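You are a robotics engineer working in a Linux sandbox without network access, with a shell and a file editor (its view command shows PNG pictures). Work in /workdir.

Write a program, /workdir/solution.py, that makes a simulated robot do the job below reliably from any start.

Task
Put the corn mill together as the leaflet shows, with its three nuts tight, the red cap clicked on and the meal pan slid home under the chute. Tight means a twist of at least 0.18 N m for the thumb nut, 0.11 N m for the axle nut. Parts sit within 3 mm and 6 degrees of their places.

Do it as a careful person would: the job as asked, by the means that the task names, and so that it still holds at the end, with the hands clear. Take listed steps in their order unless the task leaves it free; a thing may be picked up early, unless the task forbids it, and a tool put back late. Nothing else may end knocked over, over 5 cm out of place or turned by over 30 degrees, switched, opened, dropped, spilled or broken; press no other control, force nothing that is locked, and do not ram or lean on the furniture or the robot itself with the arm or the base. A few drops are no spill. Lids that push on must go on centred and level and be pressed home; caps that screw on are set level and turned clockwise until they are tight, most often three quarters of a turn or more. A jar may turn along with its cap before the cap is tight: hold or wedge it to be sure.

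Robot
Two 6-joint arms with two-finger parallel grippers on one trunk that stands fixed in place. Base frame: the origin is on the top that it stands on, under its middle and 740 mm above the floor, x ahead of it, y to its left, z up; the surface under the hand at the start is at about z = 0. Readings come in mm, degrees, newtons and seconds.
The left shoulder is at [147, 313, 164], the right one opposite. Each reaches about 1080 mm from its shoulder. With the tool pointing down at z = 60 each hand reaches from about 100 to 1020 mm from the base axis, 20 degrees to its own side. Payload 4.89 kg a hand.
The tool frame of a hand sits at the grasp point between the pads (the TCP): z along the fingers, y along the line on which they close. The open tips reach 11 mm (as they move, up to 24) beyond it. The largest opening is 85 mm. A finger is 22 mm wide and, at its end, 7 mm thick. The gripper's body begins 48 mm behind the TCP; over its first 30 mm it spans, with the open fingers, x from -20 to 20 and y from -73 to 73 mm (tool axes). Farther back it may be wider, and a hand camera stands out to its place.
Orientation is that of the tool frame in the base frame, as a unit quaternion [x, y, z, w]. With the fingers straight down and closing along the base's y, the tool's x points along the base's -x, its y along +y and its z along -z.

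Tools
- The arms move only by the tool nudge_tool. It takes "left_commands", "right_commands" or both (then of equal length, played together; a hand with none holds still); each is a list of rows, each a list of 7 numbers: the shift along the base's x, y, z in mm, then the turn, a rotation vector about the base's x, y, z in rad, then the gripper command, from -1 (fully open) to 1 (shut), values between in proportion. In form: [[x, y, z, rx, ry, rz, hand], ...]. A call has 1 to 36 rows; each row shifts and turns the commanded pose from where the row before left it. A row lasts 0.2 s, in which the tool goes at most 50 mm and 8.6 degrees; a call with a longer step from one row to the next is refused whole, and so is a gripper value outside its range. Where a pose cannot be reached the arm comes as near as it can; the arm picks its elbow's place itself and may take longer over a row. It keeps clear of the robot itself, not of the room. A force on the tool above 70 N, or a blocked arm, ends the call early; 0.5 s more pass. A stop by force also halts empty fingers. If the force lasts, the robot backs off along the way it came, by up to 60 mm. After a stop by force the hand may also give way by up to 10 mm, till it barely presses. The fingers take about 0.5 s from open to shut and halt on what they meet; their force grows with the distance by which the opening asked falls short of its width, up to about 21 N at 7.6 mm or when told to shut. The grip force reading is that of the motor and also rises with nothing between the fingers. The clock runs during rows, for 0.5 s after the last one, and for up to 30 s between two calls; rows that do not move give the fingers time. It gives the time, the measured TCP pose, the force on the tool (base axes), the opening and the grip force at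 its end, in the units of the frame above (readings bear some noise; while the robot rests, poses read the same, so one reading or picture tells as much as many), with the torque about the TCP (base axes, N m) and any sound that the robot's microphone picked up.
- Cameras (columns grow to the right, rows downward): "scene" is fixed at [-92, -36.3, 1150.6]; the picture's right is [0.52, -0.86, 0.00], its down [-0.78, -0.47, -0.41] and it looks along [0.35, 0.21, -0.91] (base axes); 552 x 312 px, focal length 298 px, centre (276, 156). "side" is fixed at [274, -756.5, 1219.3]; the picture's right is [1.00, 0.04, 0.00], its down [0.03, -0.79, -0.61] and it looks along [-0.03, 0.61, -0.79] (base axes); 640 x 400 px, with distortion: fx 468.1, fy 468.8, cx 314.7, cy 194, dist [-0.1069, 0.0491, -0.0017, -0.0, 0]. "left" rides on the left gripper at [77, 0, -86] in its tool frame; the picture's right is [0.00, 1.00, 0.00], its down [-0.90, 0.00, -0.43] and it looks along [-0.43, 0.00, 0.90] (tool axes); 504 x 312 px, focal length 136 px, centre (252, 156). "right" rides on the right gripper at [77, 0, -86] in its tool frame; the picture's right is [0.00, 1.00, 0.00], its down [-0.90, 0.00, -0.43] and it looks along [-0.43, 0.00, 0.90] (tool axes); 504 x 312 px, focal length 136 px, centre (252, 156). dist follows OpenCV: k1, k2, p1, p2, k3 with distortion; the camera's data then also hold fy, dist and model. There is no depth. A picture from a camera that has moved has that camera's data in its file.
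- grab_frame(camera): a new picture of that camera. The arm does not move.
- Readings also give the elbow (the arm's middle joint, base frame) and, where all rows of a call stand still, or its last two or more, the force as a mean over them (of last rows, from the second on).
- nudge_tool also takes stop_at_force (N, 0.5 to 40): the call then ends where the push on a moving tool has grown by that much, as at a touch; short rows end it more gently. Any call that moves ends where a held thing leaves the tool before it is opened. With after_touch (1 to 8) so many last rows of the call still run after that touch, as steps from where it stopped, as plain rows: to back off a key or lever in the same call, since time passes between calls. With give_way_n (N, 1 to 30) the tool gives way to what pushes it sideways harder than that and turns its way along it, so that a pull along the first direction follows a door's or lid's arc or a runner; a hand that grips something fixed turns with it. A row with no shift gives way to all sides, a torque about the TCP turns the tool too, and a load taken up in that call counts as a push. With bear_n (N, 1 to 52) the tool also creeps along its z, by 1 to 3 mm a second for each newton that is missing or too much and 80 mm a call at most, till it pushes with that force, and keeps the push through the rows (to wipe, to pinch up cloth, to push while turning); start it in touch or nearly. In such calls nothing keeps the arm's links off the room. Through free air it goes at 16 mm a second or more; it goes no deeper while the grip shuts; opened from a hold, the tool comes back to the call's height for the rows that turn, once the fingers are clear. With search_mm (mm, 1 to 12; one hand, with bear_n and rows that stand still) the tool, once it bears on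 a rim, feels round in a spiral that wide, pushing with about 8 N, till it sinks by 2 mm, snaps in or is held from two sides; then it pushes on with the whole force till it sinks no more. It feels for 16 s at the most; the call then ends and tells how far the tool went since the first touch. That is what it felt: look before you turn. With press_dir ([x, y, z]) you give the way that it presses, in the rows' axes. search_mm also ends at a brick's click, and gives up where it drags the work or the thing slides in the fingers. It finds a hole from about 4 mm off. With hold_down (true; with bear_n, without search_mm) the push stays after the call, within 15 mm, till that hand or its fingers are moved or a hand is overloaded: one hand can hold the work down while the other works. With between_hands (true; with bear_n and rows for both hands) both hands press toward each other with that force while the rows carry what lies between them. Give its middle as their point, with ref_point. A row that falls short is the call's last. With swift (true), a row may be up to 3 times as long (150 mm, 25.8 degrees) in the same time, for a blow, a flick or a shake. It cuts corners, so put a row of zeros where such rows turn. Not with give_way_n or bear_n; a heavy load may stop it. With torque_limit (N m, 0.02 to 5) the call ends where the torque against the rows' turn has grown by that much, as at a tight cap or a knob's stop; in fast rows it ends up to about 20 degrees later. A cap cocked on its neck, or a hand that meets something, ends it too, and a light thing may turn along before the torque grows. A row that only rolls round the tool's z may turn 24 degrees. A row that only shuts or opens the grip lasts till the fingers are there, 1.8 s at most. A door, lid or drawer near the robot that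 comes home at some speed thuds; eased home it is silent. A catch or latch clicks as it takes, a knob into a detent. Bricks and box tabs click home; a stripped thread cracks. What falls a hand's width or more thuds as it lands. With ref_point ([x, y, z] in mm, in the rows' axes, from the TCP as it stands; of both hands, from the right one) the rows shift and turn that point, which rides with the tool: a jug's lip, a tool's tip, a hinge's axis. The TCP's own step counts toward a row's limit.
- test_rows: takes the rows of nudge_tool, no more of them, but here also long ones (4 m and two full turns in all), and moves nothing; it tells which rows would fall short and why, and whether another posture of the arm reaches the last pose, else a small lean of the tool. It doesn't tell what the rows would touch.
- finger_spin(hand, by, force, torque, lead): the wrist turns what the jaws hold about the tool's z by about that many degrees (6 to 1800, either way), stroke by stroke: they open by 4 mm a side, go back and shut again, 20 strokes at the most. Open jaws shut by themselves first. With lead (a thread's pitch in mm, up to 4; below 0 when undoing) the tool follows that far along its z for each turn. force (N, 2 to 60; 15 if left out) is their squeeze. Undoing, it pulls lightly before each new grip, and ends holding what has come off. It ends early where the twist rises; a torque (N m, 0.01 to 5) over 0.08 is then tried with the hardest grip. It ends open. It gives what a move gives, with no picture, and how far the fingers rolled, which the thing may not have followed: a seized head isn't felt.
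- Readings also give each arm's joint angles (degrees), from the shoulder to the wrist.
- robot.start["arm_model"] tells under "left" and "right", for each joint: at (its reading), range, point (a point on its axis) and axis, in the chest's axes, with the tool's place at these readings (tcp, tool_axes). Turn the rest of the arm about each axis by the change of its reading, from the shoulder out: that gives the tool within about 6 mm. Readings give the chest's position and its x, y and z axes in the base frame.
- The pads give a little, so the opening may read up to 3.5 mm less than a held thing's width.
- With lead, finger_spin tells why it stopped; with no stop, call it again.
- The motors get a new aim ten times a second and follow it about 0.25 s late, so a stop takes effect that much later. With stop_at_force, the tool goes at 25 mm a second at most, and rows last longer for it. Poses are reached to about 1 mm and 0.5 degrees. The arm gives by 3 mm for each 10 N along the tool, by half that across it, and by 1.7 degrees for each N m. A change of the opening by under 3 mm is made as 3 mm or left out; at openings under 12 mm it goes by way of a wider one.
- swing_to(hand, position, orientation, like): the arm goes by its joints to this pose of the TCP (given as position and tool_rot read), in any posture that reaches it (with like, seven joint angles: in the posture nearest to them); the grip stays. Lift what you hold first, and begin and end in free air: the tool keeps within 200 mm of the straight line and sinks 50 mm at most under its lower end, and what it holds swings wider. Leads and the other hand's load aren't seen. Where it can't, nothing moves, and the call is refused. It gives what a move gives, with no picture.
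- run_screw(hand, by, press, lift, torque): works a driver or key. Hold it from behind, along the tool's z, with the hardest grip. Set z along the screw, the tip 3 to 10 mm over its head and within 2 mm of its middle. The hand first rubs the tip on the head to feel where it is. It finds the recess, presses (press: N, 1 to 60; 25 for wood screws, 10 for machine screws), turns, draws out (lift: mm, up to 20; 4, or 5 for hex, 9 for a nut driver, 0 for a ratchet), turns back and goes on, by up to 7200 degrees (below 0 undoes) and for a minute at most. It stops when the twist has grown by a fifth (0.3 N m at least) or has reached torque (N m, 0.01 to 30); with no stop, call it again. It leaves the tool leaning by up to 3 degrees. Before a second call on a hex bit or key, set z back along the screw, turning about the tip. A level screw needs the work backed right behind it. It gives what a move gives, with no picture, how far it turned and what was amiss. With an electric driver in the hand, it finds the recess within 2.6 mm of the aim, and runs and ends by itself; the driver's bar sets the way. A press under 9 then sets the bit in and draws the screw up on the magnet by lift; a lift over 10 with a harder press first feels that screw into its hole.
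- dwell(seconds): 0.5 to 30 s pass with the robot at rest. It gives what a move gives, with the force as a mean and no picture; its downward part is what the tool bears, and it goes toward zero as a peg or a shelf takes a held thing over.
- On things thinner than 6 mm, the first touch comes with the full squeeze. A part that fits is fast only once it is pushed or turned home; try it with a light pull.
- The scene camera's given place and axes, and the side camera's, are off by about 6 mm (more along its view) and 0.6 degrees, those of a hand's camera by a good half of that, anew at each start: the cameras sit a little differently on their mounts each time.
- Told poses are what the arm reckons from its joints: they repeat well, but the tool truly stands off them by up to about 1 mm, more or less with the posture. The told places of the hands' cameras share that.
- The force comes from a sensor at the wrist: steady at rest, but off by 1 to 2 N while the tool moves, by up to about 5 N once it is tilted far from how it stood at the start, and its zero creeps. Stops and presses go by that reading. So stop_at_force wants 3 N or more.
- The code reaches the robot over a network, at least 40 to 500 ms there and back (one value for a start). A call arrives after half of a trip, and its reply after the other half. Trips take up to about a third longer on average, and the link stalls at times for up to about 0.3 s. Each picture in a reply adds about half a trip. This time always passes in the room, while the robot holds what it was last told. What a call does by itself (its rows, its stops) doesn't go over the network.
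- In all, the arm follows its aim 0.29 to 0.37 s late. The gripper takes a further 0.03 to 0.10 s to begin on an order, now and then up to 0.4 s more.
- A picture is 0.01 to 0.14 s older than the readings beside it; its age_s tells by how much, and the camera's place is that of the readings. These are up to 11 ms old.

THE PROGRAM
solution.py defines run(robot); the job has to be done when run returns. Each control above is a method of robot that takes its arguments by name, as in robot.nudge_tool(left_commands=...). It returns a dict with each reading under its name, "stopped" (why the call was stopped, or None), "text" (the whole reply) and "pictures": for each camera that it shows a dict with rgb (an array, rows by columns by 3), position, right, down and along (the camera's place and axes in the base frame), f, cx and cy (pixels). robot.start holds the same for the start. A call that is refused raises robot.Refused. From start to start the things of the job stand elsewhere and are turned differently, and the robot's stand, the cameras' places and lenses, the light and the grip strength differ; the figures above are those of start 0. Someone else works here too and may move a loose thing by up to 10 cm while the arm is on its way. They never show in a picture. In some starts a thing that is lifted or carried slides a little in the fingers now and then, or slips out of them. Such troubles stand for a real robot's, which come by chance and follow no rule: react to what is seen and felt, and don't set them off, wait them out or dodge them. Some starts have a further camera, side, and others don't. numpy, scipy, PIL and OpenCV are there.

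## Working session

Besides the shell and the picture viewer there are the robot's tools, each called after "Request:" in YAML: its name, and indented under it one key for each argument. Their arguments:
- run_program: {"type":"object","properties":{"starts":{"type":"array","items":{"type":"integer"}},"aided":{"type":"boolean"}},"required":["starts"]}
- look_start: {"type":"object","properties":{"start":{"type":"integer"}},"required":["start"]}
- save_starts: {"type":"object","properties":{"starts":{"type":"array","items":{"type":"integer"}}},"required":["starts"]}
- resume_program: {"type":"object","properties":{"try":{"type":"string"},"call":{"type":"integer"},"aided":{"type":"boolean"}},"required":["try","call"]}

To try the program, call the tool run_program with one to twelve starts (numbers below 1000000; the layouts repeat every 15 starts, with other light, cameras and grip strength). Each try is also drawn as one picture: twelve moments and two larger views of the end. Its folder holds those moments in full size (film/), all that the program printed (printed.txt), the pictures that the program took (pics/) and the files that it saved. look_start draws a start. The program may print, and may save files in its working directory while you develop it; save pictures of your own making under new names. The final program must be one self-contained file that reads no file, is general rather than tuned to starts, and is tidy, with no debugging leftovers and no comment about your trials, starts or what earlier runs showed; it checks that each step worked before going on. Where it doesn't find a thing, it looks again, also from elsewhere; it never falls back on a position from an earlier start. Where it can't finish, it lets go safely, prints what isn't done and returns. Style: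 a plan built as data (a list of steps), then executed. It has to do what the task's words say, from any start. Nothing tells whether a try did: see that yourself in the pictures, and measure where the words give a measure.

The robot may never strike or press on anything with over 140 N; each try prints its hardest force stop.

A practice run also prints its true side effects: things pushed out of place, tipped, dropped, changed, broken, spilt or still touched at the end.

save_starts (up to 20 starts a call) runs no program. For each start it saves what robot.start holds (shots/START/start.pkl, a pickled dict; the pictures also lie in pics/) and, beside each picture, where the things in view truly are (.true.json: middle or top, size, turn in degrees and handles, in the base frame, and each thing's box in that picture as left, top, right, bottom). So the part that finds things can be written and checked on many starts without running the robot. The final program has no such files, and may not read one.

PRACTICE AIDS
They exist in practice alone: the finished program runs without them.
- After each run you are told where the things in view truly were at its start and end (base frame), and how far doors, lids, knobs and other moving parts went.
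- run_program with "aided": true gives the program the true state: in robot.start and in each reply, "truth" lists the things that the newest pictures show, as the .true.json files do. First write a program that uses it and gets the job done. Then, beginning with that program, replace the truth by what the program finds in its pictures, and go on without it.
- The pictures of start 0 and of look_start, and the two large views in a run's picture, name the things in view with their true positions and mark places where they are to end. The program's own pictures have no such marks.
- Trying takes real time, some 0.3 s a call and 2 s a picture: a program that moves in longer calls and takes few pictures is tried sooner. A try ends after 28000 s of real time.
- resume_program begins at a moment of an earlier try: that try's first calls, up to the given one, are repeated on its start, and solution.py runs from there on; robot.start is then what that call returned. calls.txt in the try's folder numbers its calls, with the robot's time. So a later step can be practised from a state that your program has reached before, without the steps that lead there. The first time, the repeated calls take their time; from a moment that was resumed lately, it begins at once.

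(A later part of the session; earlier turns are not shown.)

Request:
run_program:
  starts: [142,143,144,145,146,147,148,149,150,151,152,153]
  aided: false

```text
start 142: the program ran to its end; ended at 957 s after 559 calls; force stops 0; side effects: none; picture: runs/035_start142/film.png
truly, at the start (base frame, mm): thrust ring middle [313.0, 11.0, 4.0], turned 72.0 degrees; square drive sleeve middle [202.0, -264.0, 50.0], turned -13.0 degrees; cone burr middle [101.0, 235.0, 12.0], turned 109.0 degrees; feed worm middle [225.0, 204.0, 19.0], turned 47.0 degrees; burr ring middle [334.0, 192.0, 6.0], turned -89.0 degrees; corn hopper middle [407.0, -373.0, 28.0], turned 157.0 degrees; stud spacer middle [487.0, -108.0, 4.0], turned 122.0 degrees; spacing collar middle [202.0, 78.0, 8.0], turned -164.0 degrees; mill crank middle [482.0, 229.0, 29.0], turned -106.0 degrees; crank grip middle [442.0, -24.0, 20.0], turned 178.0 degrees; meal pan middle [322.0, -514.0, 16.0], turned -8.0 degrees; thumb nut middle [176.0, -328.0, 8.0], turned -41.0 degrees; thumb nut middle [170.0, -400.0, 8.0], turned -102.0 degrees; grip cap middle [400.0, -124.0, 7.0], turned -21.0 degrees; axle nut middle [133.0, -9.0, 10.0], turned -101.0 degrees; leaflet middle [643.0, -117.0, 133.0], turned -91.0 degrees
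truly, at the end (base frame, mm): thrust ring middle [310.0, -120.0, 67.0], turned 65.0 degrees; square drive sleeve middle [309.0, -120.0, 121.0], turned -1.0 degrees; cone burr middle [309.0, -120.0, 86.0], turned 90.0 degrees; feed worm middle [309.0, -121.0, 117.0], turned -1.0 degrees; burr ring middle [309.0, -121.0, 86.0], turned -90.0 degrees; corn hopper middle [310.0, -121.0, 120.0], turned -90.0 degrees; stud spacer middle [310.0, -33.0, 101.0], turned 125.0 degrees; spacing collar middle [309.0, -120.0, 144.0], turned 179.0 degrees; mill crank middle [326.0, -120.0, 181.0], turned 0.0 degrees; crank grip middle [409.0, -121.0, 182.0], turned 166.0 degrees; meal pan middle [237.0, -119.0, 26.0], turned 90.0 degrees; thumb nut middle [310.0, -32.0, 112.0], turned -143.0 degrees; thumb nut middle [310.0, -208.0, 112.0], turned -43.0 degrees; grip cap middle [409.0, -121.0, 209.0], turned -94.0 degrees; axle nut middle [310.0, -120.0, 183.0], turned -85.0 degrees; cactus middle [660.0, 700.0, 81.0], turned -50.0 degrees

start 143: the program ran to its end; ended at 1269 s after 558 calls; force stops 0; side effects: none; picture: runs/035_start143/film.png
truly, at the start (base frame, mm): thrust ring middle [328.0, 237.0, 4.0], turned -96.0 degrees; square drive sleeve middle [269.0, -57.0, 50.0], turned -103.0 degrees; cone burr middle [438.0, 208.0, 12.0], turned -118.0 degrees; feed worm middle [332.0, 597.0, 19.0], turned 103.0 degrees; burr ring middle [266.0, 407.0, 6.0], turned -27.0 degrees; corn hopper middle [368.0, -359.0, 28.0], turned -179.0 degrees; stud spacer middle [422.0, -109.0, 4.0], turned 127.0 degrees; stud spacer middle [140.0, 1.0, 4.0], turned -125.0 degrees; spacing collar middle [212.0, 230.0, 8.0], turned -172.0 degrees; mill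 crank middle [556.0, 405.0, 29.0], turned -134.0 degrees; crank grip middle [344.0, -48.0, 20.0], turned 74.0 degrees; meal pan middle [150.0, -264.0, 16.0], turned 49.0 degrees; thumb nut middle [146.0, 80.0, 8.0], turned -118.0 degrees; thumb nut middle [350.0, -152.0, 8.0], turned 137.0 degrees; grip cap middle [25.0, -107.0, 7.0], turned 135.0 degrees; axle nut middle [467.0, -18.0, 10.0], turned -79.0 degrees
truly, at the end (base frame, mm): thrust ring middle [310.0, 80.0, 67.0], turned -141.0 degrees; square drive sleeve middle [310.0, 80.0, 121.0], turned -90.0 degrees; cone burr middle [310.0, 80.0, 86.0], turned 179.0 degrees; feed worm middle [310.0, 80.0, 117.0], turned 0.0 degrees; burr ring middle [310.0, 79.0, 86.0], turned -90.0 degrees; corn hopper middle [310.0, 80.0, 119.0], turned -90.0 degrees; stud spacer middle [310.0, -8.0, 101.0], turned 127.0 degrees; stud spacer middle [310.0, 168.0, 101.0], turned -92.0 degrees; spacing collar middle [310.0, 80.0, 144.0], turned 180.0 degrees; mill crank middle [326.0, 80.0, 181.0], turned 0.0 degrees; crank grip middle [409.0, 80.0, 182.0], turned 88.0 degrees; meal pan middle [237.0, 81.0, 26.0], turned -90.0 degrees; thumb nut middle [310.0, 168.0, 112.0], turned -169.0 degrees; thumb nut middle [310.0, -8.0, 112.0], turned -120.0 degrees; grip cap middle [409.0, 80.0, 209.0], turned 108.0 degrees; axle nut middle [310.0, 80.0, 183.0], turned -78.0 degrees
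meal pan: the meal pan was not gripped
cone burr: the cone burr did not come up with the hand
corn hopper: the corn hopper did not come up with the hand

start 144: the program ran to its end; ended at 916 s after 372 calls; force stops 0; side effects: none; picture: runs/035_start144/film.png
truly, at the start (base frame, mm): thrust ring middle [421.0, -90.0, 4.0], turned 55.0 degrees; square drive sleeve middle [477.0, -177.0, 50.0], turned -157.0 degrees; cone burr middle [156.0, 338.0, 12.0], turned -103.0 degrees; feed worm middle [185.0, 55.0, 19.0], turned -164.0 degrees; burr ring middle [331.0, 202.0, 6.0], turned -84.0 degrees; corn hopper middle [390.0, -370.0, 28.0], turned -93.0 degrees; stud spacer middle [139.0, -100.0, 4.0], turned -15.0 degrees; stud spacer middle [228.0, -560.0, 4.0], turned -15.0 degrees; spacing collar middle [444.0, 79.0, 8.0], turned 56.0 degrees; mill crank middle [497.0, 269.0, 29.0], turned -68.0 degrees; crank grip middle [229.0, -375.0, 20.0], turned -12.0 degrees; meal pan middle [491.0, -290.0, 16.0], turned -4.0 degrees; thumb nut middle [415.0, -22.0, 8.0], turned -135.0 degrees; thumb nut middle [192.0, -215.0, 8.0], turned 139.0 degrees; grip cap middle [163.0, -396.0, 7.0], turned 115.0 degrees; axle nut middle [288.0, -324.0, 10.0], turned 43.0 degrees
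truly, at the end (base frame, mm): thrust ring middle [310.0, -70.0, 67.0], turned 67.0 degrees; square drive sleeve middle [310.0, -71.0, 121.0], turned -90.0 degrees; cone burr middle [310.0, -70.0, 86.0], turned -90.0 degrees; feed worm middle [310.0, -70.0, 117.0], turned -179.0 degrees; burr ring middle [310.0, -70.0, 86.0], turned -90.0 degrees; corn hopper middle [390.0, -370.0, 28.0], turned -93.0 degrees; stud spacer middle [139.0, -100.0, 4.0], turned -15.0 degrees; stud spacer middle [228.0, -560.0, 4.0], turned -15.0 degrees; spacing collar middle [444.0, 79.0, 8.0], turned 56.0 degrees; mill crank middle [497.0, 269.0, 29.0], turned -68.0 degrees; crank grip middle [229.0, -375.0, 20.0], turned -12.0 degrees; meal pan middle [237.0, -69.0, 26.0], turned -90.0 degrees; thumb nut middle [415.0, -22.0, 8.0], turned -135.0 degrees; thumb nut middle [192.0, -215.0, 8.0], turned 139.0 degrees; grip cap middle [163.0, -396.0, 7.0], turned 115.0 degrees; axle nut middle [288.0, -324.0, 10.0], turned 43.0 degrees
square drive sleeve: the right arm did not arrive: stopped in row 5 (right hand): the held thing left the tool; the commanded pose is now the measured one
Not done: corn hopper, stud spacer, stud spacer, thumb nut, thumb nut, spacing collar, mill crank, axle nut, crank grip, grip cap (the corn hopper was not found)

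start 145: the program ran to its end; ended at 901 s after 468 calls; force stops 0; side effects: none; picture: runs/035_start145/film.png
truly, at the start (base frame, mm): thrust ring middle [359.0, 154.0, 4.0], turned -168.0 degrees; square drive sleeve middle [336.0, 375.0, 50.0], turned 148.0 degrees; cone burr middle [259.0, 158.0, 12.0], turned -77.0 degrees; feed worm middle [516.0, 357.0, 19.0], turned 141.0 degrees; burr ring middle [59.0, 220.0, 6.0], turned -66.0 degrees; corn hopper middle [406.0, -329.0, 28.0], turned -15.0 degrees; stud spacer middle [430.0, 29.0, 4.0], turned 72.0 degrees; stud spacer middle [315.0, -154.0, 4.0], turned -94.0 degrees; spacing collar middle [128.0, -21.0, 8.0], turned 52.0 degrees; mill crank middle [472.0, 171.0, 29.0], turned 82.0 degrees; crank grip middle [383.0, -210.0, 20.0], turned 174.0 degrees; meal pan middle [205.0, -237.0, 16.0], turned -91.0 degrees; thumb nut middle [409.0, -91.0, 8.0], turned -136.0 degrees; thumb nut middle [324.0, -447.0, 8.0], turned -152.0 degrees; grip cap middle [209.0, -356.0, 7.0], turned -12.0 degrees; axle nut middle [256.0, -142.0, 10.0], turned -55.0 degrees
truly, at the end (base frame, mm): thrust ring middle [310.0, -20.0, 67.0], turned 161.0 degrees; square drive sleeve middle [309.0, -20.0, 121.0], turned 90.0 degrees; cone burr middle [309.0, -20.0, 86.0], turned -91.0 degrees; feed worm middle [309.0, -20.0, 117.0], turned 92.0 degrees; burr ring middle [310.0, -21.0, 86.0], turned -90.0 degrees; corn hopper middle [310.0, -21.0, 120.0], turned 90.0 degrees; stud spacer middle [310.0, 67.0, 101.0], turned 71.0 degrees; stud spacer middle [310.0, -108.0, 101.0], turned -64.0 degrees; spacing collar middle [309.0, -20.0, 144.0], turned 0.0 degrees; mill crank middle [326.0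, -20.0, 181.0], turned 0.0 degrees; crank grip middle [409.0, -21.0, 182.0], turned -165.0 degrees; meal pan middle [237.0, -20.0, 26.0], turned -89.0 degrees; thumb nut middle [310.0, 68.0, 112.0], turned 161.0 degrees; thumb nut middle [310.0, -108.0, 112.0], turned -106.0 degrees; grip cap middle [409.0, -20.0, 209.0], turned 18.0 degrees; axle nut middle [310.0, -20.0, 183.0], turned -35.0 degrees

start 146: the program ran to its end; ended at 1072 s after 548 calls; force stops 0; side effects: none; picture: runs/035_start146/film.png
truly, at the start (base frame, mm): thrust ring middle [120.0, 42.0, 4.0], turned 175.0 degrees; square drive sleeve middle [444.0, 106.0, 50.0], turned -129.0 degrees; cone burr middle [276.0, 108.0, 12.0], turned -166.0 degrees; feed worm middle [308.0, 485.0, 19.0], turned 14.0 degrees; burr ring middle [322.0, 271.0, 6.0], turned -83.0 degrees; corn hopper middle [448.0, -380.0, 28.0], turned 127.0 degrees; stud spacer middle [156.0, -124.0, 4.0], turned -80.0 degrees; stud spacer middle [184.0, 42.0, 4.0], turned -86.0 degrees; spacing collar middle [204.0, 201.0, 8.0], turned -5.0 degrees; mill crank middle [507.0, 351.0, 29.0], turned 84.0 degrees; crank grip middle [78.0, -82.0, 20.0], turned 56.0 degrees; meal pan middle [38.0, -181.0, 16.0], turned -129.0 degrees; thumb nut middle [451.0, 17.0, 8.0], turned -109.0 degrees; thumb nut middle [288.0, -469.0, 8.0], turned 58.0 degrees; grip cap middle [253.0, -168.0, 7.0], turned 52.0 degrees; axle nut middle [389.0, -223.0, 10.0], turned -145.0 degrees
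truly, at the end (base frame, mm): thrust ring middle [310.0, -20.0, 67.0], turned 122.0 degrees; square drive sleeve middle [309.0, -20.0, 121.0], turned -180.0 degrees; cone burr middle [309.0, -20.0, 86.0], turned 179.0 degrees; feed worm middle [309.0, -20.0, 117.0], turned -90.0 degrees; burr ring middle [310.0, -21.0, 86.0], turned -90.0 degrees; corn hopper middle [310.0, -19.0, 120.0], turned -90.0 degrees; stud spacer middle [310.0, 67.0, 101.0], turned -81.0 degrees; stud spacer middle [310.0, -107.0, 101.0], turned -176.0 degrees; spacing collar middle [310.0, -20.0, 144.0], turned 0.0 degrees; mill crank middle [326.0, -20.0, 181.0], turned -1.0 degrees; crank grip middle [409.0, -21.0, 182.0], turned 90.0 degrees; meal pan middle [237.0, -20.0, 26.0], turned -90.0 degrees; thumb nut middle [310.0, 68.0, 112.0], turned -167.0 degrees; thumb nut middle [310.0, -108.0, 112.0], turned 103.0 degrees; grip cap middle [409.0, -21.0, 209.0], turned 49.0 degrees; axle nut middle [310.0, -20.0, 183.0], turned -130.0 degrees

start 147: the program ran to its end; ended at 1147 s after 497 calls; force stops 0; side effects: none; picture: runs/035_start147/film.png
truly, at the start (base frame, mm): thrust ring middle [349.0, 78.0, 4.0], turned -129.0 degrees; square drive sleeve middle [123.0, -162.0, 50.0], turned -2.0 degrees; cone burr middle [274.0, 73.0, 12.0], turned 80.0 degrees; feed worm middle [417.0, 201.0, 19.0], turned 54.0 degrees; burr ring middle [81.0, 221.0, 6.0], turned -78.0 degrees; corn hopper middle [390.0, -454.0, 28.0], turned -141.0 degrees; stud spacer middle [468.0, -134.0, 4.0], turned 135.0 degrees; stud spacer middle [382.0, -297.0, 4.0], turned -62.0 degrees; spacing collar middle [420.0, -19.0, 8.0], turned -120.0 degrees; mill crank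 middle [378.0, 307.0, 29.0], turned 3.0 degrees; crank grip middle [143.0, -586.0, 20.0], turned 18.0 degrees; meal pan middle [186.0, -441.0, 16.0], turned 72.0 degrees; thumb nut middle [448.0, -210.0, 8.0], turned -5.0 degrees; thumb nut middle [172.0, 0.0, 8.0], turned -9.0 degrees; grip cap middle [227.0, -346.0, 7.0], turned 115.0 degrees; axle nut middle [418.0, 71.0, 10.0], turned -153.0 degrees
truly, at the end (base frame, mm): cone burr middle [310.0, -120.0, 86.0], turned 88.0 degrees; feed worm middle [311.0, -120.0, 117.0], turned 0.0 degrees; burr ring middle [311.0, -120.0, 86.0], turned 90.0 degrees; corn hopper middle [310.0, -119.0, 120.0], turned -90.0 degrees; stud spacer middle [310.0, -32.0, 101.0], turned 150.0 degrees; stud spacer middle [311.0, -208.0, 101.0], turned -31.0 degrees; spacing collar middle [310.0, -120.0, 144.0], turned -89.0 degrees; mill crank middle [327.0, -120.0, 181.0], turned 0.0 degrees; crank grip middle [411.0, -120.0, 182.0], turned 90.0 degrees; meal pan middle [237.0, -121.0, 26.0], turned -90.0 degrees; thumb nut middle [310.0, -32.0, 112.0], turned -52.0 degrees; thumb nut middle [310.0, -208.0, 112.0], turned -50.0 degrees; grip cap middle [227.0, -347.0, 7.0], turned 115.0 degrees; axle nut middle [310.0, -120.0, 183.0], turned 132.0 degrees
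grip cap: the hand has no way to the seat of the grip cap
grip cap: the arms are in each other's way
grip cap: the arms are in each other's way
grip cap: the arms are in each other's way
grip cap: the arms are in each other's way
grip cap: the arms are in each other's way
grip cap: the arms are in each other's way
grip cap: the arms are in each other's way
grip cap: the arms are in each other's way
grip cap: the arms are in each other's way
Not done: grip cap (the grip cap could not be fitted)
The hands could not be parked: the arms are in each other's way

start 148: the program ran to its end; ended at 1195 s after 599 calls; force stops 0; side effects: none; picture: runs/035_start148/film.png
truly, at the start (base frame, mm): thrust ring middle [159.0, 6.0, 4.0], turned -155.0 degrees; square drive sleeve middle [150.0, 112.0, 50.0], turned 104.0 degrees; cone burr middle [554.0, 317.0, 12.0], turned -49.0 degrees; feed worm middle [121.0, 264.0, 19.0], turned 7.0 degrees; burr ring middle [342.0, 270.0, 6.0], turned -94.0 degrees; corn hopper middle [439.0, -397.0, 28.0], turned -105.0 degrees; stud spacer middle [210.0, -199.0, 4.0], turned 22.0 degrees; stud spacer middle [289.0, 114.0, 4.0], turned -18.0 degrees; spacing collar middle [367.0, 473.0, 8.0], turned -131.0 degrees; mill crank middle [478.0, 308.0, 29.0], turned -88.0 degrees; crank grip middle [183.0, -310.0, 20.0], turned -131.0 degrees; meal pan middle [56.0, -205.0, 16.0], turned -83.0 degrees; thumb nut middle [452.0, 24.0, 8.0], turned -1.0 degrees; thumb nut middle [405.0, -59.0, 8.0], turned 157.0 degrees; grip cap middle [404.0, -161.0, 7.0], turned -76.0 degrees; axle nut middle [368.0, 107.0, 10.0], turned 14.0 degrees
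truly, at the end (base frame, mm): thrust ring middle [310.0, -20.0, 67.0], turned -170.0 degrees; square drive sleeve middle [310.0, -20.0, 121.0], turned 91.0 degrees; cone burr middle [310.0, -20.0, 86.0], turned -87.0 degrees; feed worm middle [310.0, -20.0, 117.0], turned 0.0 degrees; burr ring middle [310.0, -21.0, 86.0], turned -90.0 degrees; corn hopper middle [310.0, -21.0, 120.0], turned 90.0 degrees; stud spacer middle [310.0, 67.0, 101.0], turned 37.0 degrees; spacing collar middle [310.0, -20.0, 144.0], turned 90.0 degrees; mill crank middle [326.0, -20.0, 181.0], turned 1.0 degrees; crank grip middle [410.0, -19.0, 182.0], turned -104.0 degrees; meal pan middle [237.0, -21.0, 26.0], turned -90.0 degrees; thumb nut middle [310.0, 68.0, 112.0], turned -64.0 degrees; thumb nut middle [310.0, -108.0, 112.0], turned 116.0 degrees; grip cap middle [409.0, -19.0, 209.0], turned -61.0 degrees; axle nut middle [310.0, -20.0, 183.0], turned -60.0 degrees; cactus middle [660.0, 800.0, 81.0], turned -50.0 degrees
meal pan: the pan does not stand between its rails
meal pan: the left arm did not arrive: stopped in row 16 (left hand): the held thing left the tool; the commanded pose is now the measured one
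thrust ring: that is a thumb nut
thrust ring: that is a thumb nut
mill crank: the mill crank was not gripped

start 149: the program ran to its end; ended at 967 s after 518 calls; force stops 0; side effects: none; picture: runs/035_start149/film.png
truly, at the start (base frame, mm): thrust ring middle [144.0, -22.0, 4.0], turned 157.0 degrees; square drive sleeve middle [445.0, 110.0, 50.0], turned 84.0 degrees; cone burr middle [444.0, 17.0, 12.0], turned 25.0 degrees; feed worm middle [449.0, 203.0, 19.0], turned -36.0 degrees; burr ring middle [253.0, 133.0, 6.0], turned 3.0 degrees; corn hopper middle [482.0, -406.0, 28.0], turned 17.0 degrees; stud spacer middle [134.0, -104.0, 4.0], turned 95.0 degrees; stud spacer middle [242.0, -206.0, 4.0], turned 164.0 degrees; spacing collar middle [106.0, 172.0, 8.0], turned 72.0 degrees; mill crank middle [491.0, 301.0, 29.0], turned 172.0 degrees; crank grip middle [277.0, -338.0, 20.0], turned -119.0 degrees; meal pan middle [302.0, -534.0, 16.0], turned -153.0 degrees; thumb nut middle [392.0, -230.0, 8.0], turned 7.0 degrees; thumb nut middle [428.0, -134.0, 8.0], turned 136.0 degrees; grip cap middle [192.0, -336.0, 7.0], turned -129.0 degrees; axle nut middle [155.0, -149.0, 10.0], turned -176.0 degrees
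truly, at the end (base frame, mm): thrust ring middle [310.0, -70.0, 67.0], turned 129.0 degrees; square drive sleeve middle [310.0, -70.0, 121.0], turned 90.0 degrees; cone burr middle [310.0, -70.0, 86.0], turned 2.0 degrees; feed worm middle [310.0, -70.0, 117.0], turned -91.0 degrees; burr ring middle [310.0, -71.0, 86.0], turned 90.0 degrees; corn hopper middle [310.0, -69.0, 119.0], turned 89.0 degrees; stud spacer middle [310.0, 18.0, 101.0], turned 81.0 degrees; stud spacer middle [309.0, -157.0, 101.0], turned 89.0 degrees; spacing collar middle [310.0, -70.0, 144.0], turned 0.0 degrees; mill crank middle [326.0, -70.0, 181.0], turned 0.0 degrees; crank grip middle [410.0, -71.0, 182.0], turned -105.0 degrees; meal pan middle [237.0, -70.0, 26.0], turned -91.0 degrees; thumb nut middle [310.0, -158.0, 112.0], turned 7.0 degrees; thumb nut middle [310.0, 18.0, 112.0], turned 85.0 degrees; grip cap middle [410.0, -70.0, 209.0], turned -69.0 degrees; axle nut middle [310.0, -70.0, 183.0], turned 139.0 degrees
stud spacer: the stud spacer was not gripped

start 150: the program ran to its end; ended at 1187 s after 549 calls; force stops 0; side effects: none; picture: runs/035_start150/film.png
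truly, at the start (base frame, mm): thrust ring middle [404.0, 208.0, 4.0], turned 159.0 degrees; square drive sleeve middle [405.0, 29.0, 50.0], turned -20.0 degrees; feed worm middle [92.0, 226.0, 19.0], turned -26.0 degrees; burr ring middle [253.0, 459.0, 6.0], turned -106.0 degrees; corn hopper middle [494.0, -139.0, 28.0], turned -166.0 degrees; stud spacer middle [99.0, 91.0, 4.0], turned -108.0 degrees; stud spacer middle [183.0, 0.0, 4.0], turned 69.0 degrees; spacing collar middle [191.0, 292.0, 8.0], turned -46.0 degrees; mill crank middle [442.0, 479.0, 29.0], turned 18.0 degrees; crank grip middle [78.0, -215.0, 20.0], turned -32.0 degrees; meal pan middle [280.0, -275.0, 16.0], turned 132.0 degrees; thumb nut middle [264.0, 299.0, 8.0], turned -78.0 degrees; thumb nut middle [169.0, -255.0, 8.0], turned -39.0 degrees; grip cap middle [270.0, 2.0, 7.0], turned 57.0 degrees; axle nut middle [367.0, 115.0, 10.0], turned 155.0 degrees; leaflet middle [570.0, 202.0, 133.0], turned -87.0 degrees
truly, at the end (base frame, mm): thrust ring middle [260.0, 130.0, 67.0], turned 172.0 degrees; square drive sleeve middle [259.0, 130.0, 121.0], turned 0.0 degrees; feed worm middle [259.0, 130.0, 117.0], turned 1.0 degrees; burr ring middle [260.0, 131.0, 86.0], turned -90.0 degrees; corn hopper middle [259.0, 131.0, 120.0], turned -90.0 degrees; stud spacer middle [259.0, 218.0, 101.0], turned -124.0 degrees; stud spacer middle [260.0, 43.0, 101.0], turned 89.0 degrees; spacing collar middle [259.0, 130.0, 144.0], turned -90.0 degrees; mill crank middle [276.0, 130.0, 181.0], turned 0.0 degrees; crank grip middle [359.0, 129.0, 182.0], turned 15.0 degrees; meal pan middle [187.0, 129.0, 26.0], turned 90.0 degrees; thumb nut middle [260.0, 218.0, 112.0], turned -151.0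 degrees; thumb nut middle [260.0, 42.0, 112.0], turned -6.0 degrees; grip cap middle [359.0, 130.0, 209.0], turned 73.0 degrees; axle nut middle [260.0, 130.0, 183.0], turned 155.0 degrees; succulent middle [620.0, -630.0, 53.0], turned -90.0 degrees

start 151: the program ran to its end; ended at 1074 s after 526 calls; force stops 0; side effects: none; picture: runs/035_start151/film.png
truly, at the start (base frame, mm): thrust ring middle [348.0, -9.0, 4.0], turned 115.0 degrees; square drive sleeve middle [460.0, -26.0, 50.0], turned 17.0 degrees; cone burr middle [593.0, 155.0, 12.0], turned 94.0 degrees; feed worm middle [159.0, 337.0, 19.0], turned -38.0 degrees; burr ring middle [303.0, 145.0, 6.0], turned 103.0 degrees; corn hopper middle [331.0, -397.0, 28.0], turned -95.0 degrees; stud spacer middle [444.0, -382.0, 4.0], turned 139.0 degrees; stud spacer middle [434.0, -286.0, 4.0], turned 150.0 degrees; spacing collar middle [94.0, -14.0, 8.0], turned -170.0 degrees; mill crank middle [522.0, 163.0, 29.0], turned -88.0 degrees; crank grip middle [381.0, -249.0, 20.0], turned 77.0 degrees; meal pan middle [183.0, -311.0, 16.0], turned -82.0 degrees; thumb nut middle [130.0, -224.0, 8.0], turned 133.0 degrees; thumb nut middle [108.0, -109.0, 8.0], turned 125.0 degrees; grip cap middle [251.0, -224.0, 7.0], turned -15.0 degrees; axle nut middle [442.0, -168.0, 10.0], turned 111.0 degrees
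truly, at the end (base frame, mm): thrust ring middle [310.0, -120.0, 67.0], turned 122.0 degrees; square drive sleeve middle [310.0, -120.0, 121.0], turned 1.0 degrees; cone burr middle [310.0, -121.0, 86.0], turned -1.0 degrees; feed worm middle [310.0, -121.0, 117.0], turned -87.0 degrees; burr ring middle [311.0, -121.0, 86.0], turned 90.0 degrees; corn hopper middle [310.0, -121.0, 120.0], turned 90.0 degrees; stud spacer middle [310.0, -209.0, 101.0], turned -176.0 degrees; stud spacer middle [309.0, -31.0, 101.0], turned 134.0 degrees; spacing collar middle [310.0, -121.0, 144.0], turned -179.0 degrees; mill crank middle [327.0, -120.0, 181.0], turned 1.0 degrees; crank grip middle [410.0, -119.0, 182.0], turned 93.0 degrees; meal pan middle [237.0, -120.0, 26.0], turned 89.0 degrees; thumb nut middle [310.0, -208.0, 112.0], turned 166.0 degrees; thumb nut middle [310.0, -32.0, 112.0], turned 32.0 degrees; grip cap middle [410.0, -119.0, 209.0], turned 0.0 degrees; axle nut middle [310.0, -120.0, 183.0], turned 21.0 degrees

start 152: the program ran to its end; ended at 1078 s after 555 calls; force stops 0; side effects: none; picture: runs/035_start152/film.png
truly, at the start (base frame, mm): thrust ring middle [79.0, 92.0, 4.0], turned 160.0 degrees; square drive sleeve middle [584.0, 249.0, 50.0], turned 98.0 degrees; cone burr middle [214.0, 437.0, 12.0], turned 10.0 degrees; feed worm middle [427.0, 98.0, 19.0], turned -50.0 degrees; burr ring middle [290.0, 253.0, 6.0], turned -99.0 degrees; corn hopper middle [502.0, -354.0, 28.0], turned 18.0 degrees; stud spacer middle [470.0, -27.0, 4.0], turned 62.0 degrees; stud spacer middle [187.0, 49.0, 4.0], turned -72.0 degrees; spacing collar middle [62.0, 273.0, 8.0], turned -126.0 degrees; mill crank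 middle [428.0, 299.0, 29.0], turned -94.0 degrees; crank grip middle [203.0, -193.0, 20.0], turned 79.0 degrees; meal pan middle [222.0, -367.0, 16.0], turned 138.0 degrees; thumb nut middle [316.0, -142.0, 8.0], turned -72.0 degrees; thumb nut middle [119.0, -261.0, 8.0], turned -157.0 degrees; grip cap middle [322.0, -206.0, 7.0], turned -51.0 degrees; axle nut middle [123.0, -53.0, 10.0], turned 89.0 degrees
truly, at the end (base frame, mm): thrust ring middle [310.0, -20.0, 67.0], turned 151.0 degrees; square drive sleeve middle [310.0, -20.0, 121.0], turned 90.0 degrees; cone burr middle [310.0, -20.0, 86.0], turned 0.0 degrees; feed worm middle [310.0, -20.0, 117.0], turned -90.0 degrees; burr ring middle [309.0, -21.0, 86.0], turned -90.0 degrees; corn hopper middle [310.0, -21.0, 120.0], turned 89.0 degrees; stud spacer middle [310.0, 67.0, 101.0], turned 123.0 degrees; stud spacer middle [310.0, -107.0, 101.0], turned -124.0 degrees; spacing collar middle [309.0, -20.0, 144.0], turned 180.0 degrees; mill crank middle [326.0, -20.0, 181.0], turned 0.0 degrees; crank grip middle [409.0, -20.0, 182.0], turned 105.0 degrees; meal pan middle [237.0, -19.0, 26.0], turned -90.0 degrees; thumb nut middle [310.0, -108.0, 112.0], turned -59.0 degrees; thumb nut middle [310.0, 68.0, 112.0], turned 139.0 degrees; grip cap middle [409.0, -20.0, 209.0], turned -37.0 degrees; axle nut middle [310.0, -20.0, 183.0], turned 104.0 degrees

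start 153: the program ran to its end; ended at 1266 s after 589 calls; force stops 0; side effects: none; picture: runs/035_start153/film.png
truly, at the start (base frame, mm): thrust ring middle [239.0, 228.0, 4.0], turned -117.0 degrees; square drive sleeve middle [538.0, 159.0, 50.0], turned 65.0 degrees; cone burr middle [127.0, -49.0, 12.0], turned 47.0 degrees; feed worm middle [498.0, 87.0, 19.0], turned 140.0 degrees; burr ring middle [320.0, 94.0, 6.0], turned 22.0 degrees; corn hopper middle [461.0, -480.0, 28.0], turned -15.0 degrees; stud spacer middle [500.0, -158.0, 4.0], turned -71.0 degrees; stud spacer middle [349.0, -238.0, 4.0], turned -167.0 degrees; spacing collar middle [145.0, 214.0, 8.0], turned -160.0 degrees; mill crank middle [397.0, 339.0, 29.0], turned -168.0 degrees; crank grip middle [142.0, -276.0, 20.0], turned 40.0 degrees; meal pan middle [227.0, -521.0, 16.0], turned -111.0 degrees; thumb nut middle [455.0, -264.0, 8.0], turned 172.0 degrees; thumb nut middle [443.0, -120.0, 8.0], turned 85.0 degrees; grip cap middle [322.0, -434.0, 7.0], turned 25.0 degrees; axle nut middle [281.0, -293.0, 10.0], turned 108.0 degrees
truly, at the end (base frame, mm): thrust ring middle [310.0, -120.0, 67.0], turned -160.0 degrees; square drive sleeve middle [310.0, -120.0, 121.0], turned 0.0 degrees; cone burr middle [310.0, -120.0, 86.0], turned 1.0 degrees; feed worm middle [310.0, -121.0, 117.0], turned 180.0 degrees; burr ring middle [310.0, -119.0, 86.0], turned -90.0 degrees; corn hopper middle [310.0, -119.0, 120.0], turned 90.0 degrees; stud spacer middle [311.0, -32.0, 101.0], turned -130.0 degrees; stud spacer middle [310.0, -208.0, 101.0], turned 119.0 degrees; spacing collar middle [310.0, -120.0, 144.0], turned -179.0 degrees; mill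 crank middle [327.0, -120.0, 181.0], turned 0.0 degrees; crank grip middle [409.0, -121.0, 182.0], turned 77.0 degrees; meal pan middle [237.0, -121.0, 26.0], turned 90.0 degrees; thumb nut middle [310.0, -208.0, 112.0], turned -170.0 degrees; thumb nut middle [310.0, -32.0, 112.0], turned 22.0 degrees; grip cap middle [410.0, -121.0, 209.0], turned 81.0 degrees; axle nut middle [310.0, -120.0, 183.0], turned 125.0 degrees
meal pan: the meal pan was not gripped
feed worm: the feed worm did not come up with the hand
feed worm: the feed worm did not come up with the hand
```

View /workdir/runs/035_start144/film.png

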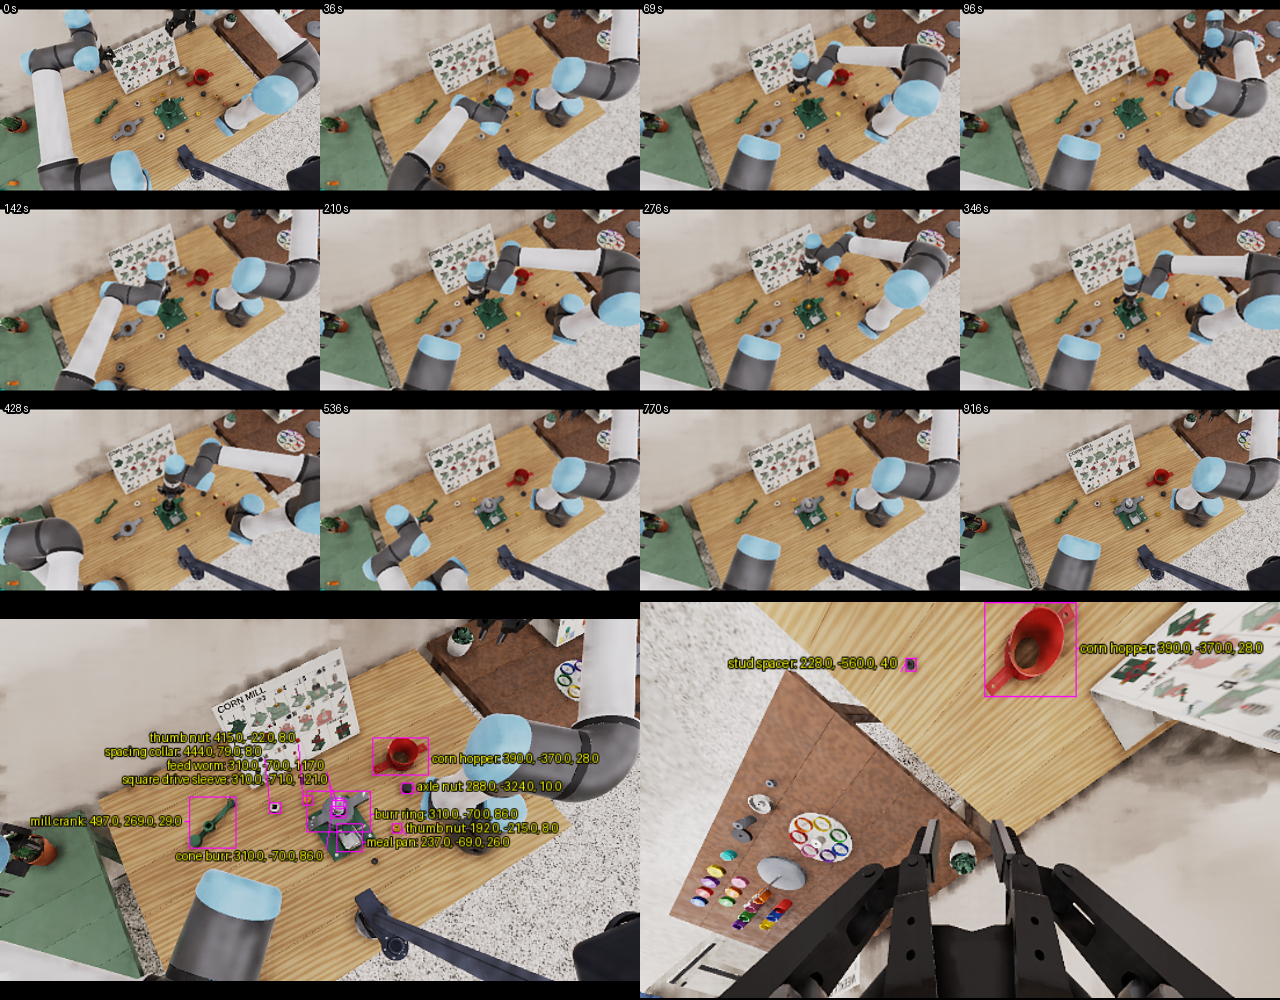

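```bash
cd /workdir; ls runs/035_start144 runs/035_start144/pics | head -120 | tr '\n' ' '; echo; head -c 1500 runs/035_start144/calls.txt; echo; cat w10.py; cat dev/rec.py dev/log.py; ls dev
```

```text
runs/035_start144: calls.txt film film.png pics printed.txt solution.py  runs/035_start144/pics: 000_left.json 000_left.png 000_right.json 000_right.png 000_scene.json 000_scene.png 000_side.json 000_side.png 004_left.json 004_left.png 007_left.json 007_left.png 009_left.json 009_left.png 012_left.json 012_left.png 014_left.json 014_left.png 017_left.json 017_left.png 019_left.json 019_left.png 022_left.json 022_left.png 024_left.json 024_left.png 027_left.json 027_left.png 029_left.json 029_left.png 032_left.json 032_left.png 036_right.json 036_right.png 038_right.json 038_right.png 041_right.json 041_right.png 043_right.json 043_right.png 046_right.json 046_right.png 048_right.json 048_right.png 051_right.json 051_right.png 053_right.json 053_right.png 056_right.json 056_right.png 058_right.json 058_right.png 061_right.json 061_right.png 065_left.json 065_left.png 068_left.json 068_left.png 070_left.json 070_left.png 073_left.json 073_left.png 075_left.json 075_left.png 078_left.json 078_left.png 082_right.json 082_right.png 084_right.json 084_right.png 087_right.json 087_right.png 089_right.json 089_right.png 091_right.json 091_right.png 094_right.json 094_right.png 099_right.json 099_right.png 102_right.json 102_right.png 106_right.json 106_right.png 108_right.json 108_right.png 122_right.json 122_right.png 125_right.json 125_right.png 128_right.json 128_right.png 130_right.json 130_right.png 138_right.json 138_right.png 142_right.json 142_right.png 146_right.json 146_right.png 149_right.json 149_right.png 154_right.json 154_right.png 157_right.json 157_right.png 159_right.json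 159_right.png 162_right.json 162_right.png 167_right.json 
1 10.2 s nudge_tool
2 12.4 s nudge_tool
3 12.5 s grab_frame
4 22.3 s nudge_tool
5 22.4 s grab_frame
6 25.9 s nudge_tool
7 25.9 s grab_frame
8 27.8 s nudge_tool
9 27.9 s grab_frame
10 32.1 s nudge_tool
11 32.2 s grab_frame
12 36.4 s nudge_tool
13 36.5 s grab_frame
14 38.1 s nudge_tool
15 38.2 s grab_frame
16 44.1 s nudge_tool
17 44.2 s grab_frame
18 46.8 s nudge_tool
19 46.9 s grab_frame
20 49.2 s nudge_tool
21 49.3 s grab_frame
22 51.6 s nudge_tool
23 51.7 s grab_frame
24 54.6 s nudge_tool
25 54.7 s grab_frame
26 59.4 s nudge_tool
27 63.6 s nudge_tool
28 63.7 s grab_frame
29 67.4 s nudge_tool
30 67.5 s grab_frame
31 69.4 s nudge_tool
32 69.5 s grab_frame
33 73.5 s nudge_tool
34 73.6 s grab_frame
35 77.5 s nudge_tool
36 77.6 s grab_frame
37 79.3 s nudge_tool
38 79.4 s grab_frame
39 85.6 s nudge_tool
40 85.7 s grab_frame
41 88.2 s nudge_tool
42 88.3 s grab_frame
43 90.6 s nudge_tool
44 90.7 s grab_frame
45 93.0 s nudge_tool
46 93.1 s grab_frame
47 96.0 s nudge_tool
48 96.2 s grab_frame
49 119.3 s nudge_tool
50 122.5 s nudge_tool
51 122.6 s grab_frame
52 126.1 s nudge_tool
53 126.2 s grab_frame
54 129.7 s nudge_tool
55 129.8 s grab_frame
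56 133.6 s nudge_tool
57 133.7 s grab_frame
58 136.2 s nudge_tool
59 136.3 s grab_frame
60 142.4 s nudge_tool
61 142.5 s grab_frame
62 166.7 s nudge_tool
63 169.9 s nudge_tool
64 170.0 s grab_frame
65 173.5 s nudge_tool
66 173.6 s grab_frame
67 177.3 s nudge_tool
68 177.4 s grab_frame
69 181.2 s nudge_tool
70 181.3 s grab_frame
71 183.8 s nudge_
import cv2,glob,json,sys,numpy as np
d,a,b=sys.argv[1],int(sys.argv[2]),int(sys.argv[3]); n=int(sys.argv[4]) if len(sys.argv)>4 else 3; ims=[]
for f in sorted(glob.glob(f'runs/{d}/pics/*.png')):
    k=int(f.split('/')[-1].split('_')[0])
    if a<=k<=b and ('left' in f or 'right' in f):
        im=cv2.imread(f); j=json.load(open(f[:-3]+'json')); cv2.putText(im,f"{k} {np.round(j['position'])}",(2,14),0,.5,(255,0,255),2); ims.append(im)
while len(ims)%n: ims.append(0*ims[0])
cv2.imwrite('v/w10.png',np.vstack([np.hstack(ims[i:i+n]) for i in range(0,len(ims),n)])); print(len(ims))
import pickle, time
np.set_printoptions(suppress=True,precision=2,linewidth=170)
def wrap(angle, period=360.0): return (angle + period / 2) % period - period / 2
Arm.force=property(lambda s:np.array(s.readings[f"{s.side}_contact_force"], float))
KINDS={k.name:k for k in PARTS+[LEAFLET]}
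def true_pose(t):
    P=pose((*t['centre'][:2],t['foot_top_z'][0]),t['yaw'])
    return {'meal pan':P@pose(yaw=90),'mill crank':P@pose((-16.5,0,0)),'leaflet':P@pose(yaw=90)@pose((-96.5,0,0))}.get(t['name'],P)
class Rec:
    """records pictures with readings"""
    def __init__(s,robot):
        s.r=robot; s.start=robot.start; s.Refused=robot.Refused; s.n=0; s.calls=0; s.sound=''; s.rd={k:v for k,v in robot.start.items() if k!='pictures'}; s.tag=''; s.truth=robot.start.get('truth',[])
        for h in SIDES:
            if h in robot.start.get('pictures',{}): s.dump(h,robot.start['pictures'][h],'start')
    def dump(s,h,p,tag):
        pickle.dump(dict(side=h,picture=p,rd={k:v for k,v in s.rd.items() if k not in('text','truth','arm_model')},truth=s.truth,tag=tag),open(f'v{s.n:03d}.pkl','wb')); s.n+=1
    def grab_frame(s,camera):
        r=s.r.grab_frame(camera=camera); s.calls+=1; s.truth=r.get('truth',[]); s.dump(camera,r['pictures'][camera],s.tag); return r
    def __getattr__(s,name):
        def f(**k):
            r=getattr(s.r,name)(**k); s.calls+=1; s.sound=' '.join(l for l in r['text'].split('\n') if 'sound' in l or 'heard' in l or 'click' in l or 'thud' in l or 'crack' in l); s.sound and say('    SOUND',s.sound,[k for k in r if 'sound' in k or 'heard' in k]); s.rd.update({k:v for k,v in r.items() if k!='pictures'}); s.truth=r.get('truth',s.truth); return r
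        return f
import traceback
LOG=open('log.txt','w',buffering=1); G={}
def say(*a): print(f"[{G['R'].rd['clock']:.0f}]",*a,file=LOG)
def print(*a,file=None,_p=print):
    if file: _p(*a,file=file)
    else: say('!!',*a)
def tru(kind,near):
    T=[t for t in G['R'].truth if t['name']==kind.name]
    return min(T,key=lambda t:length(true_pose(t)[:3,3]-near[:3,3])) if T else None
def diff(kind,est,frame=None):
    t=tru(kind,est)
    if not t: return 'no truth'
    P=true_pose(t); d=P[:3,3]-est[:3,3]
    if frame is not None: d=d@frame[:3,:3]
    return f"true-est {d.round(1)} yaw {wrap(yaw_of(P)-yaw_of(est),kind.period) if kind.period else 0:.1f} tilt {t['tilt']}/{lean_of(est):.1f}"
def wrapf(name,before=None,after=None):
    f=globals()[name]
    def g(*a,**k):
        s=before(*a,**k) if before else None
        r=f(*a,**k)
        if after: after(r,s,*a,**k)
        return r
    globals()[name]=g
def _pick0(cell,plan):
    thing=plan.thing
    G['R'].tag='pick '+thing.kind.name; say('PICK',thing.kind.name,thing.pose[:2,3].round(),plan.side,'lean %.0f'%(180-lean_of(plan.grasp)),'worth %.1f'%plan.worth,'park %.0f'%-plan.park[0],'call',G['R'].calls)
def _pick1(r,s,cell,plan):
    a=cell.arms[plan.side]; say('  lifted w',a.width,'held',a.load.pose[:3,3],diff(a.load.kind,held_pose(a),a.pose))
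wrapf('pick',_pick0,_pick1)
def _m0(cell,side): G['R'].tag='held '+cell.arms[side].load.kind.name; return cell.arms[side].load.pose.copy()
def _m1(r,s,cell,side):
    a=cell.arms[side]; say('  measured',(a.load.pose-s)[:3,3],'match %.2f'%G['match'],diff(a.load.kind,held_pose(a),a.pose))
wrapf('measure_load',_m0,_m1)
def _f1(r,s,*a,**k): G['match']=r.match
wrapf('fit',None,_f1)
def _s1(r,s,arm,z,edges):
    h=held_pose(arm); say('  sink to %.1f'%z,'stop' if r else 'free','foot',(h[:3,3]-G['c'].mill_for[arm.side][:3,3]*[1,1,0]).round(1),'F',arm.force,diff(arm.load.kind,h),G['R'].sound)
wrapf('sink',None,_s1)
def _t1(r,s,arm,step,slack): say('  tighten most %.2f'%r,'T',arm.twist,'slack',slack,'room %.0f'%arm.roll_room[0],diff(arm.load.kind,held_pose(arm)),G['R'].sound)
wrapf('tighten',None,_t1)
def _h0(arm,at): return (arm.roll_room[0],arm.twist,arm.force)
def _h1(r,s,arm,at):
    t=tru(arm.load.kind,held_pose(arm)); say('  hold: room was %.0f T %.2f'%s[:2],'F',s[2],'w',arm.width,'z %.1f/%.1f'%(arm.pose[2,3],at[2]),t and (t['foot_top_z'][0],t['yaw']))
wrapf('take_new_hold',_h0,_h1)
def _p1(r,s,cell,side,view): say('  pin',r,'match %.2f'%G['match'],diff(CRANK,next(t for t in cell.fitted if t.kind is CRANK).pose))
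wrapf('pin_offset',None,_p1)
_stay=Arm.stay
def stay(self,rows=1,**o):
    p=self.pose; r=_stay(self,rows,**o)
    if o: say('  stay',o,'moved',(self.pose-p)[:3,3].round(1),'z %.1f'%self.pose[2,3],'F',self.force,(r or '')[:70],diff(self.load.kind,held_pose(self)) if self.load else '',G['R'].sound)
    return r
Arm.stay=stay
def _c1(r,s,cell,step):
    G['R'].tag='done '+step.kind.name
    t=tru(step.kind,cell.fitted[-1].pose); m=cell.mill.pose
    say('DONE',step.kind.name,t and ((true_pose(t)[:3,3]-m[:3,3]*[1,1,0]).round(1),t['yaw'],t['tilt']),'call',G['R'].calls)
    pickle.dump(dict(cams={h:cell.cameras[h].correction for h in SIDES},mill=cell.mill.pose,mill_for=cell.mill_for,leaflet=cell.leaflet.pose,pts=cell.table_points,table=cell.table,
       loose=[(t.kind.name,t.pose,t.match) for t in cell.loose],fitted=[(t.kind.name,t.pose) for t in cell.fitted],call=G['R'].calls,opening={h:cell.arms[h].opening for h in SIDES}),open(f'state{len(cell.fitted):02d}.pkl','wb'))
wrapf('carry_out',None,_c1)
_prepare=Cell.prepare
def prepare(self):
    G['c']=self
    if 'STATE' in globals():
        S=pickle.loads(STATE); self.mill=Thing(MILL,S['mill'],doubt=0); self.mill_for=S['mill_for']; self.leaflet=Thing(LEAFLET,S['leaflet'],doubt=3); self.table_points=S['pts']; self.table=S.get('table',np.array([[-40,-590],[720,590]])+[0,S['mill'][1,3]])
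        for h in SIDES: self.cameras[h].correction=S['cams'][h]
        self.loose=[Thing(KINDS[n],p,m) for n,p,m in S['loose']]; self.fitted=[Thing(KINDS[n],p,doubt=0) for n,p in S['fitted']]; return
    G['R'].tag='cal'; _prepare(self)
    say('prepared',{h:self.mill_for[h][:3,3] for h in SIDES},len(self.loose),[(t.kind.name,round(t.match,2)) for t in self.loose if t.match<.45])
Cell.prepare=prepare
if 'STATE' in globals(): PLAN=PLAN[len(pickle.loads(STATE)['fitted']):]
_run=run
def run(robot):
    G['R']=Rec(robot)
    try: _run(G['R'])
    except Exception: say('CRASH',traceback.format_exc())
    say('END')
def _cc1(r,s,cell,side,seat): say('  centred',diff(CRANK,cell.part(CRANK).pose))
wrapf('centre_crank',None,_cc1)
_withdraw=withdraw
def withdraw(cell,side):
    a=cell.arms[side]
    if a.width<3 and a.pose[2,3]>220: say('  tips at foot %.1f'%(a.pose[2,3]-tip_reach(0)-14),a.force,a.heard_click)
    return _withdraw(cell,side)
_inspect=Cell.inspect
def inspect(self,thing):
    G['R'].tag='inspect '+thing.kind.part.name; n=G['R'].n; _inspect(self,thing)
    T=[(t['centre'],t['yaw'],t['tilt']) for t in G['R'].truth if t['name']==thing.kind.part.name and length(np.array(t['centre'][:2])-thing.pose[:2,3])<100]
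    say('INSPECT',thing.kind.name,thing.pose[:2,3].round(),round(yaw_of(thing.pose)),'v',n,G['R'].n,'->',[(t.kind.name,t.pose[:2,3].round(),round(yaw_of(t.pose)),round(t.match,2)) for t in self.loose[-1:] if t.kind.part is thing.kind.part],'true',T)
Cell.inspect=inspect
_survey=Cell.survey
def survey(self,views=()):
    if not views: G['R'].tag='survey'
    _survey(self,views)
    if not views: say('SURVEY',[(t.kind.name,t.pose[:2,3].round(),round(t.match,2)) for t in self.loose])
Cell.survey=survey
e1.py
log.py
rec.py
state.py
x1.py
x2.py
x3.py
x4.py
x5.py
x6.py
x7.py
x7a.py
x8.py
x_base.py
```

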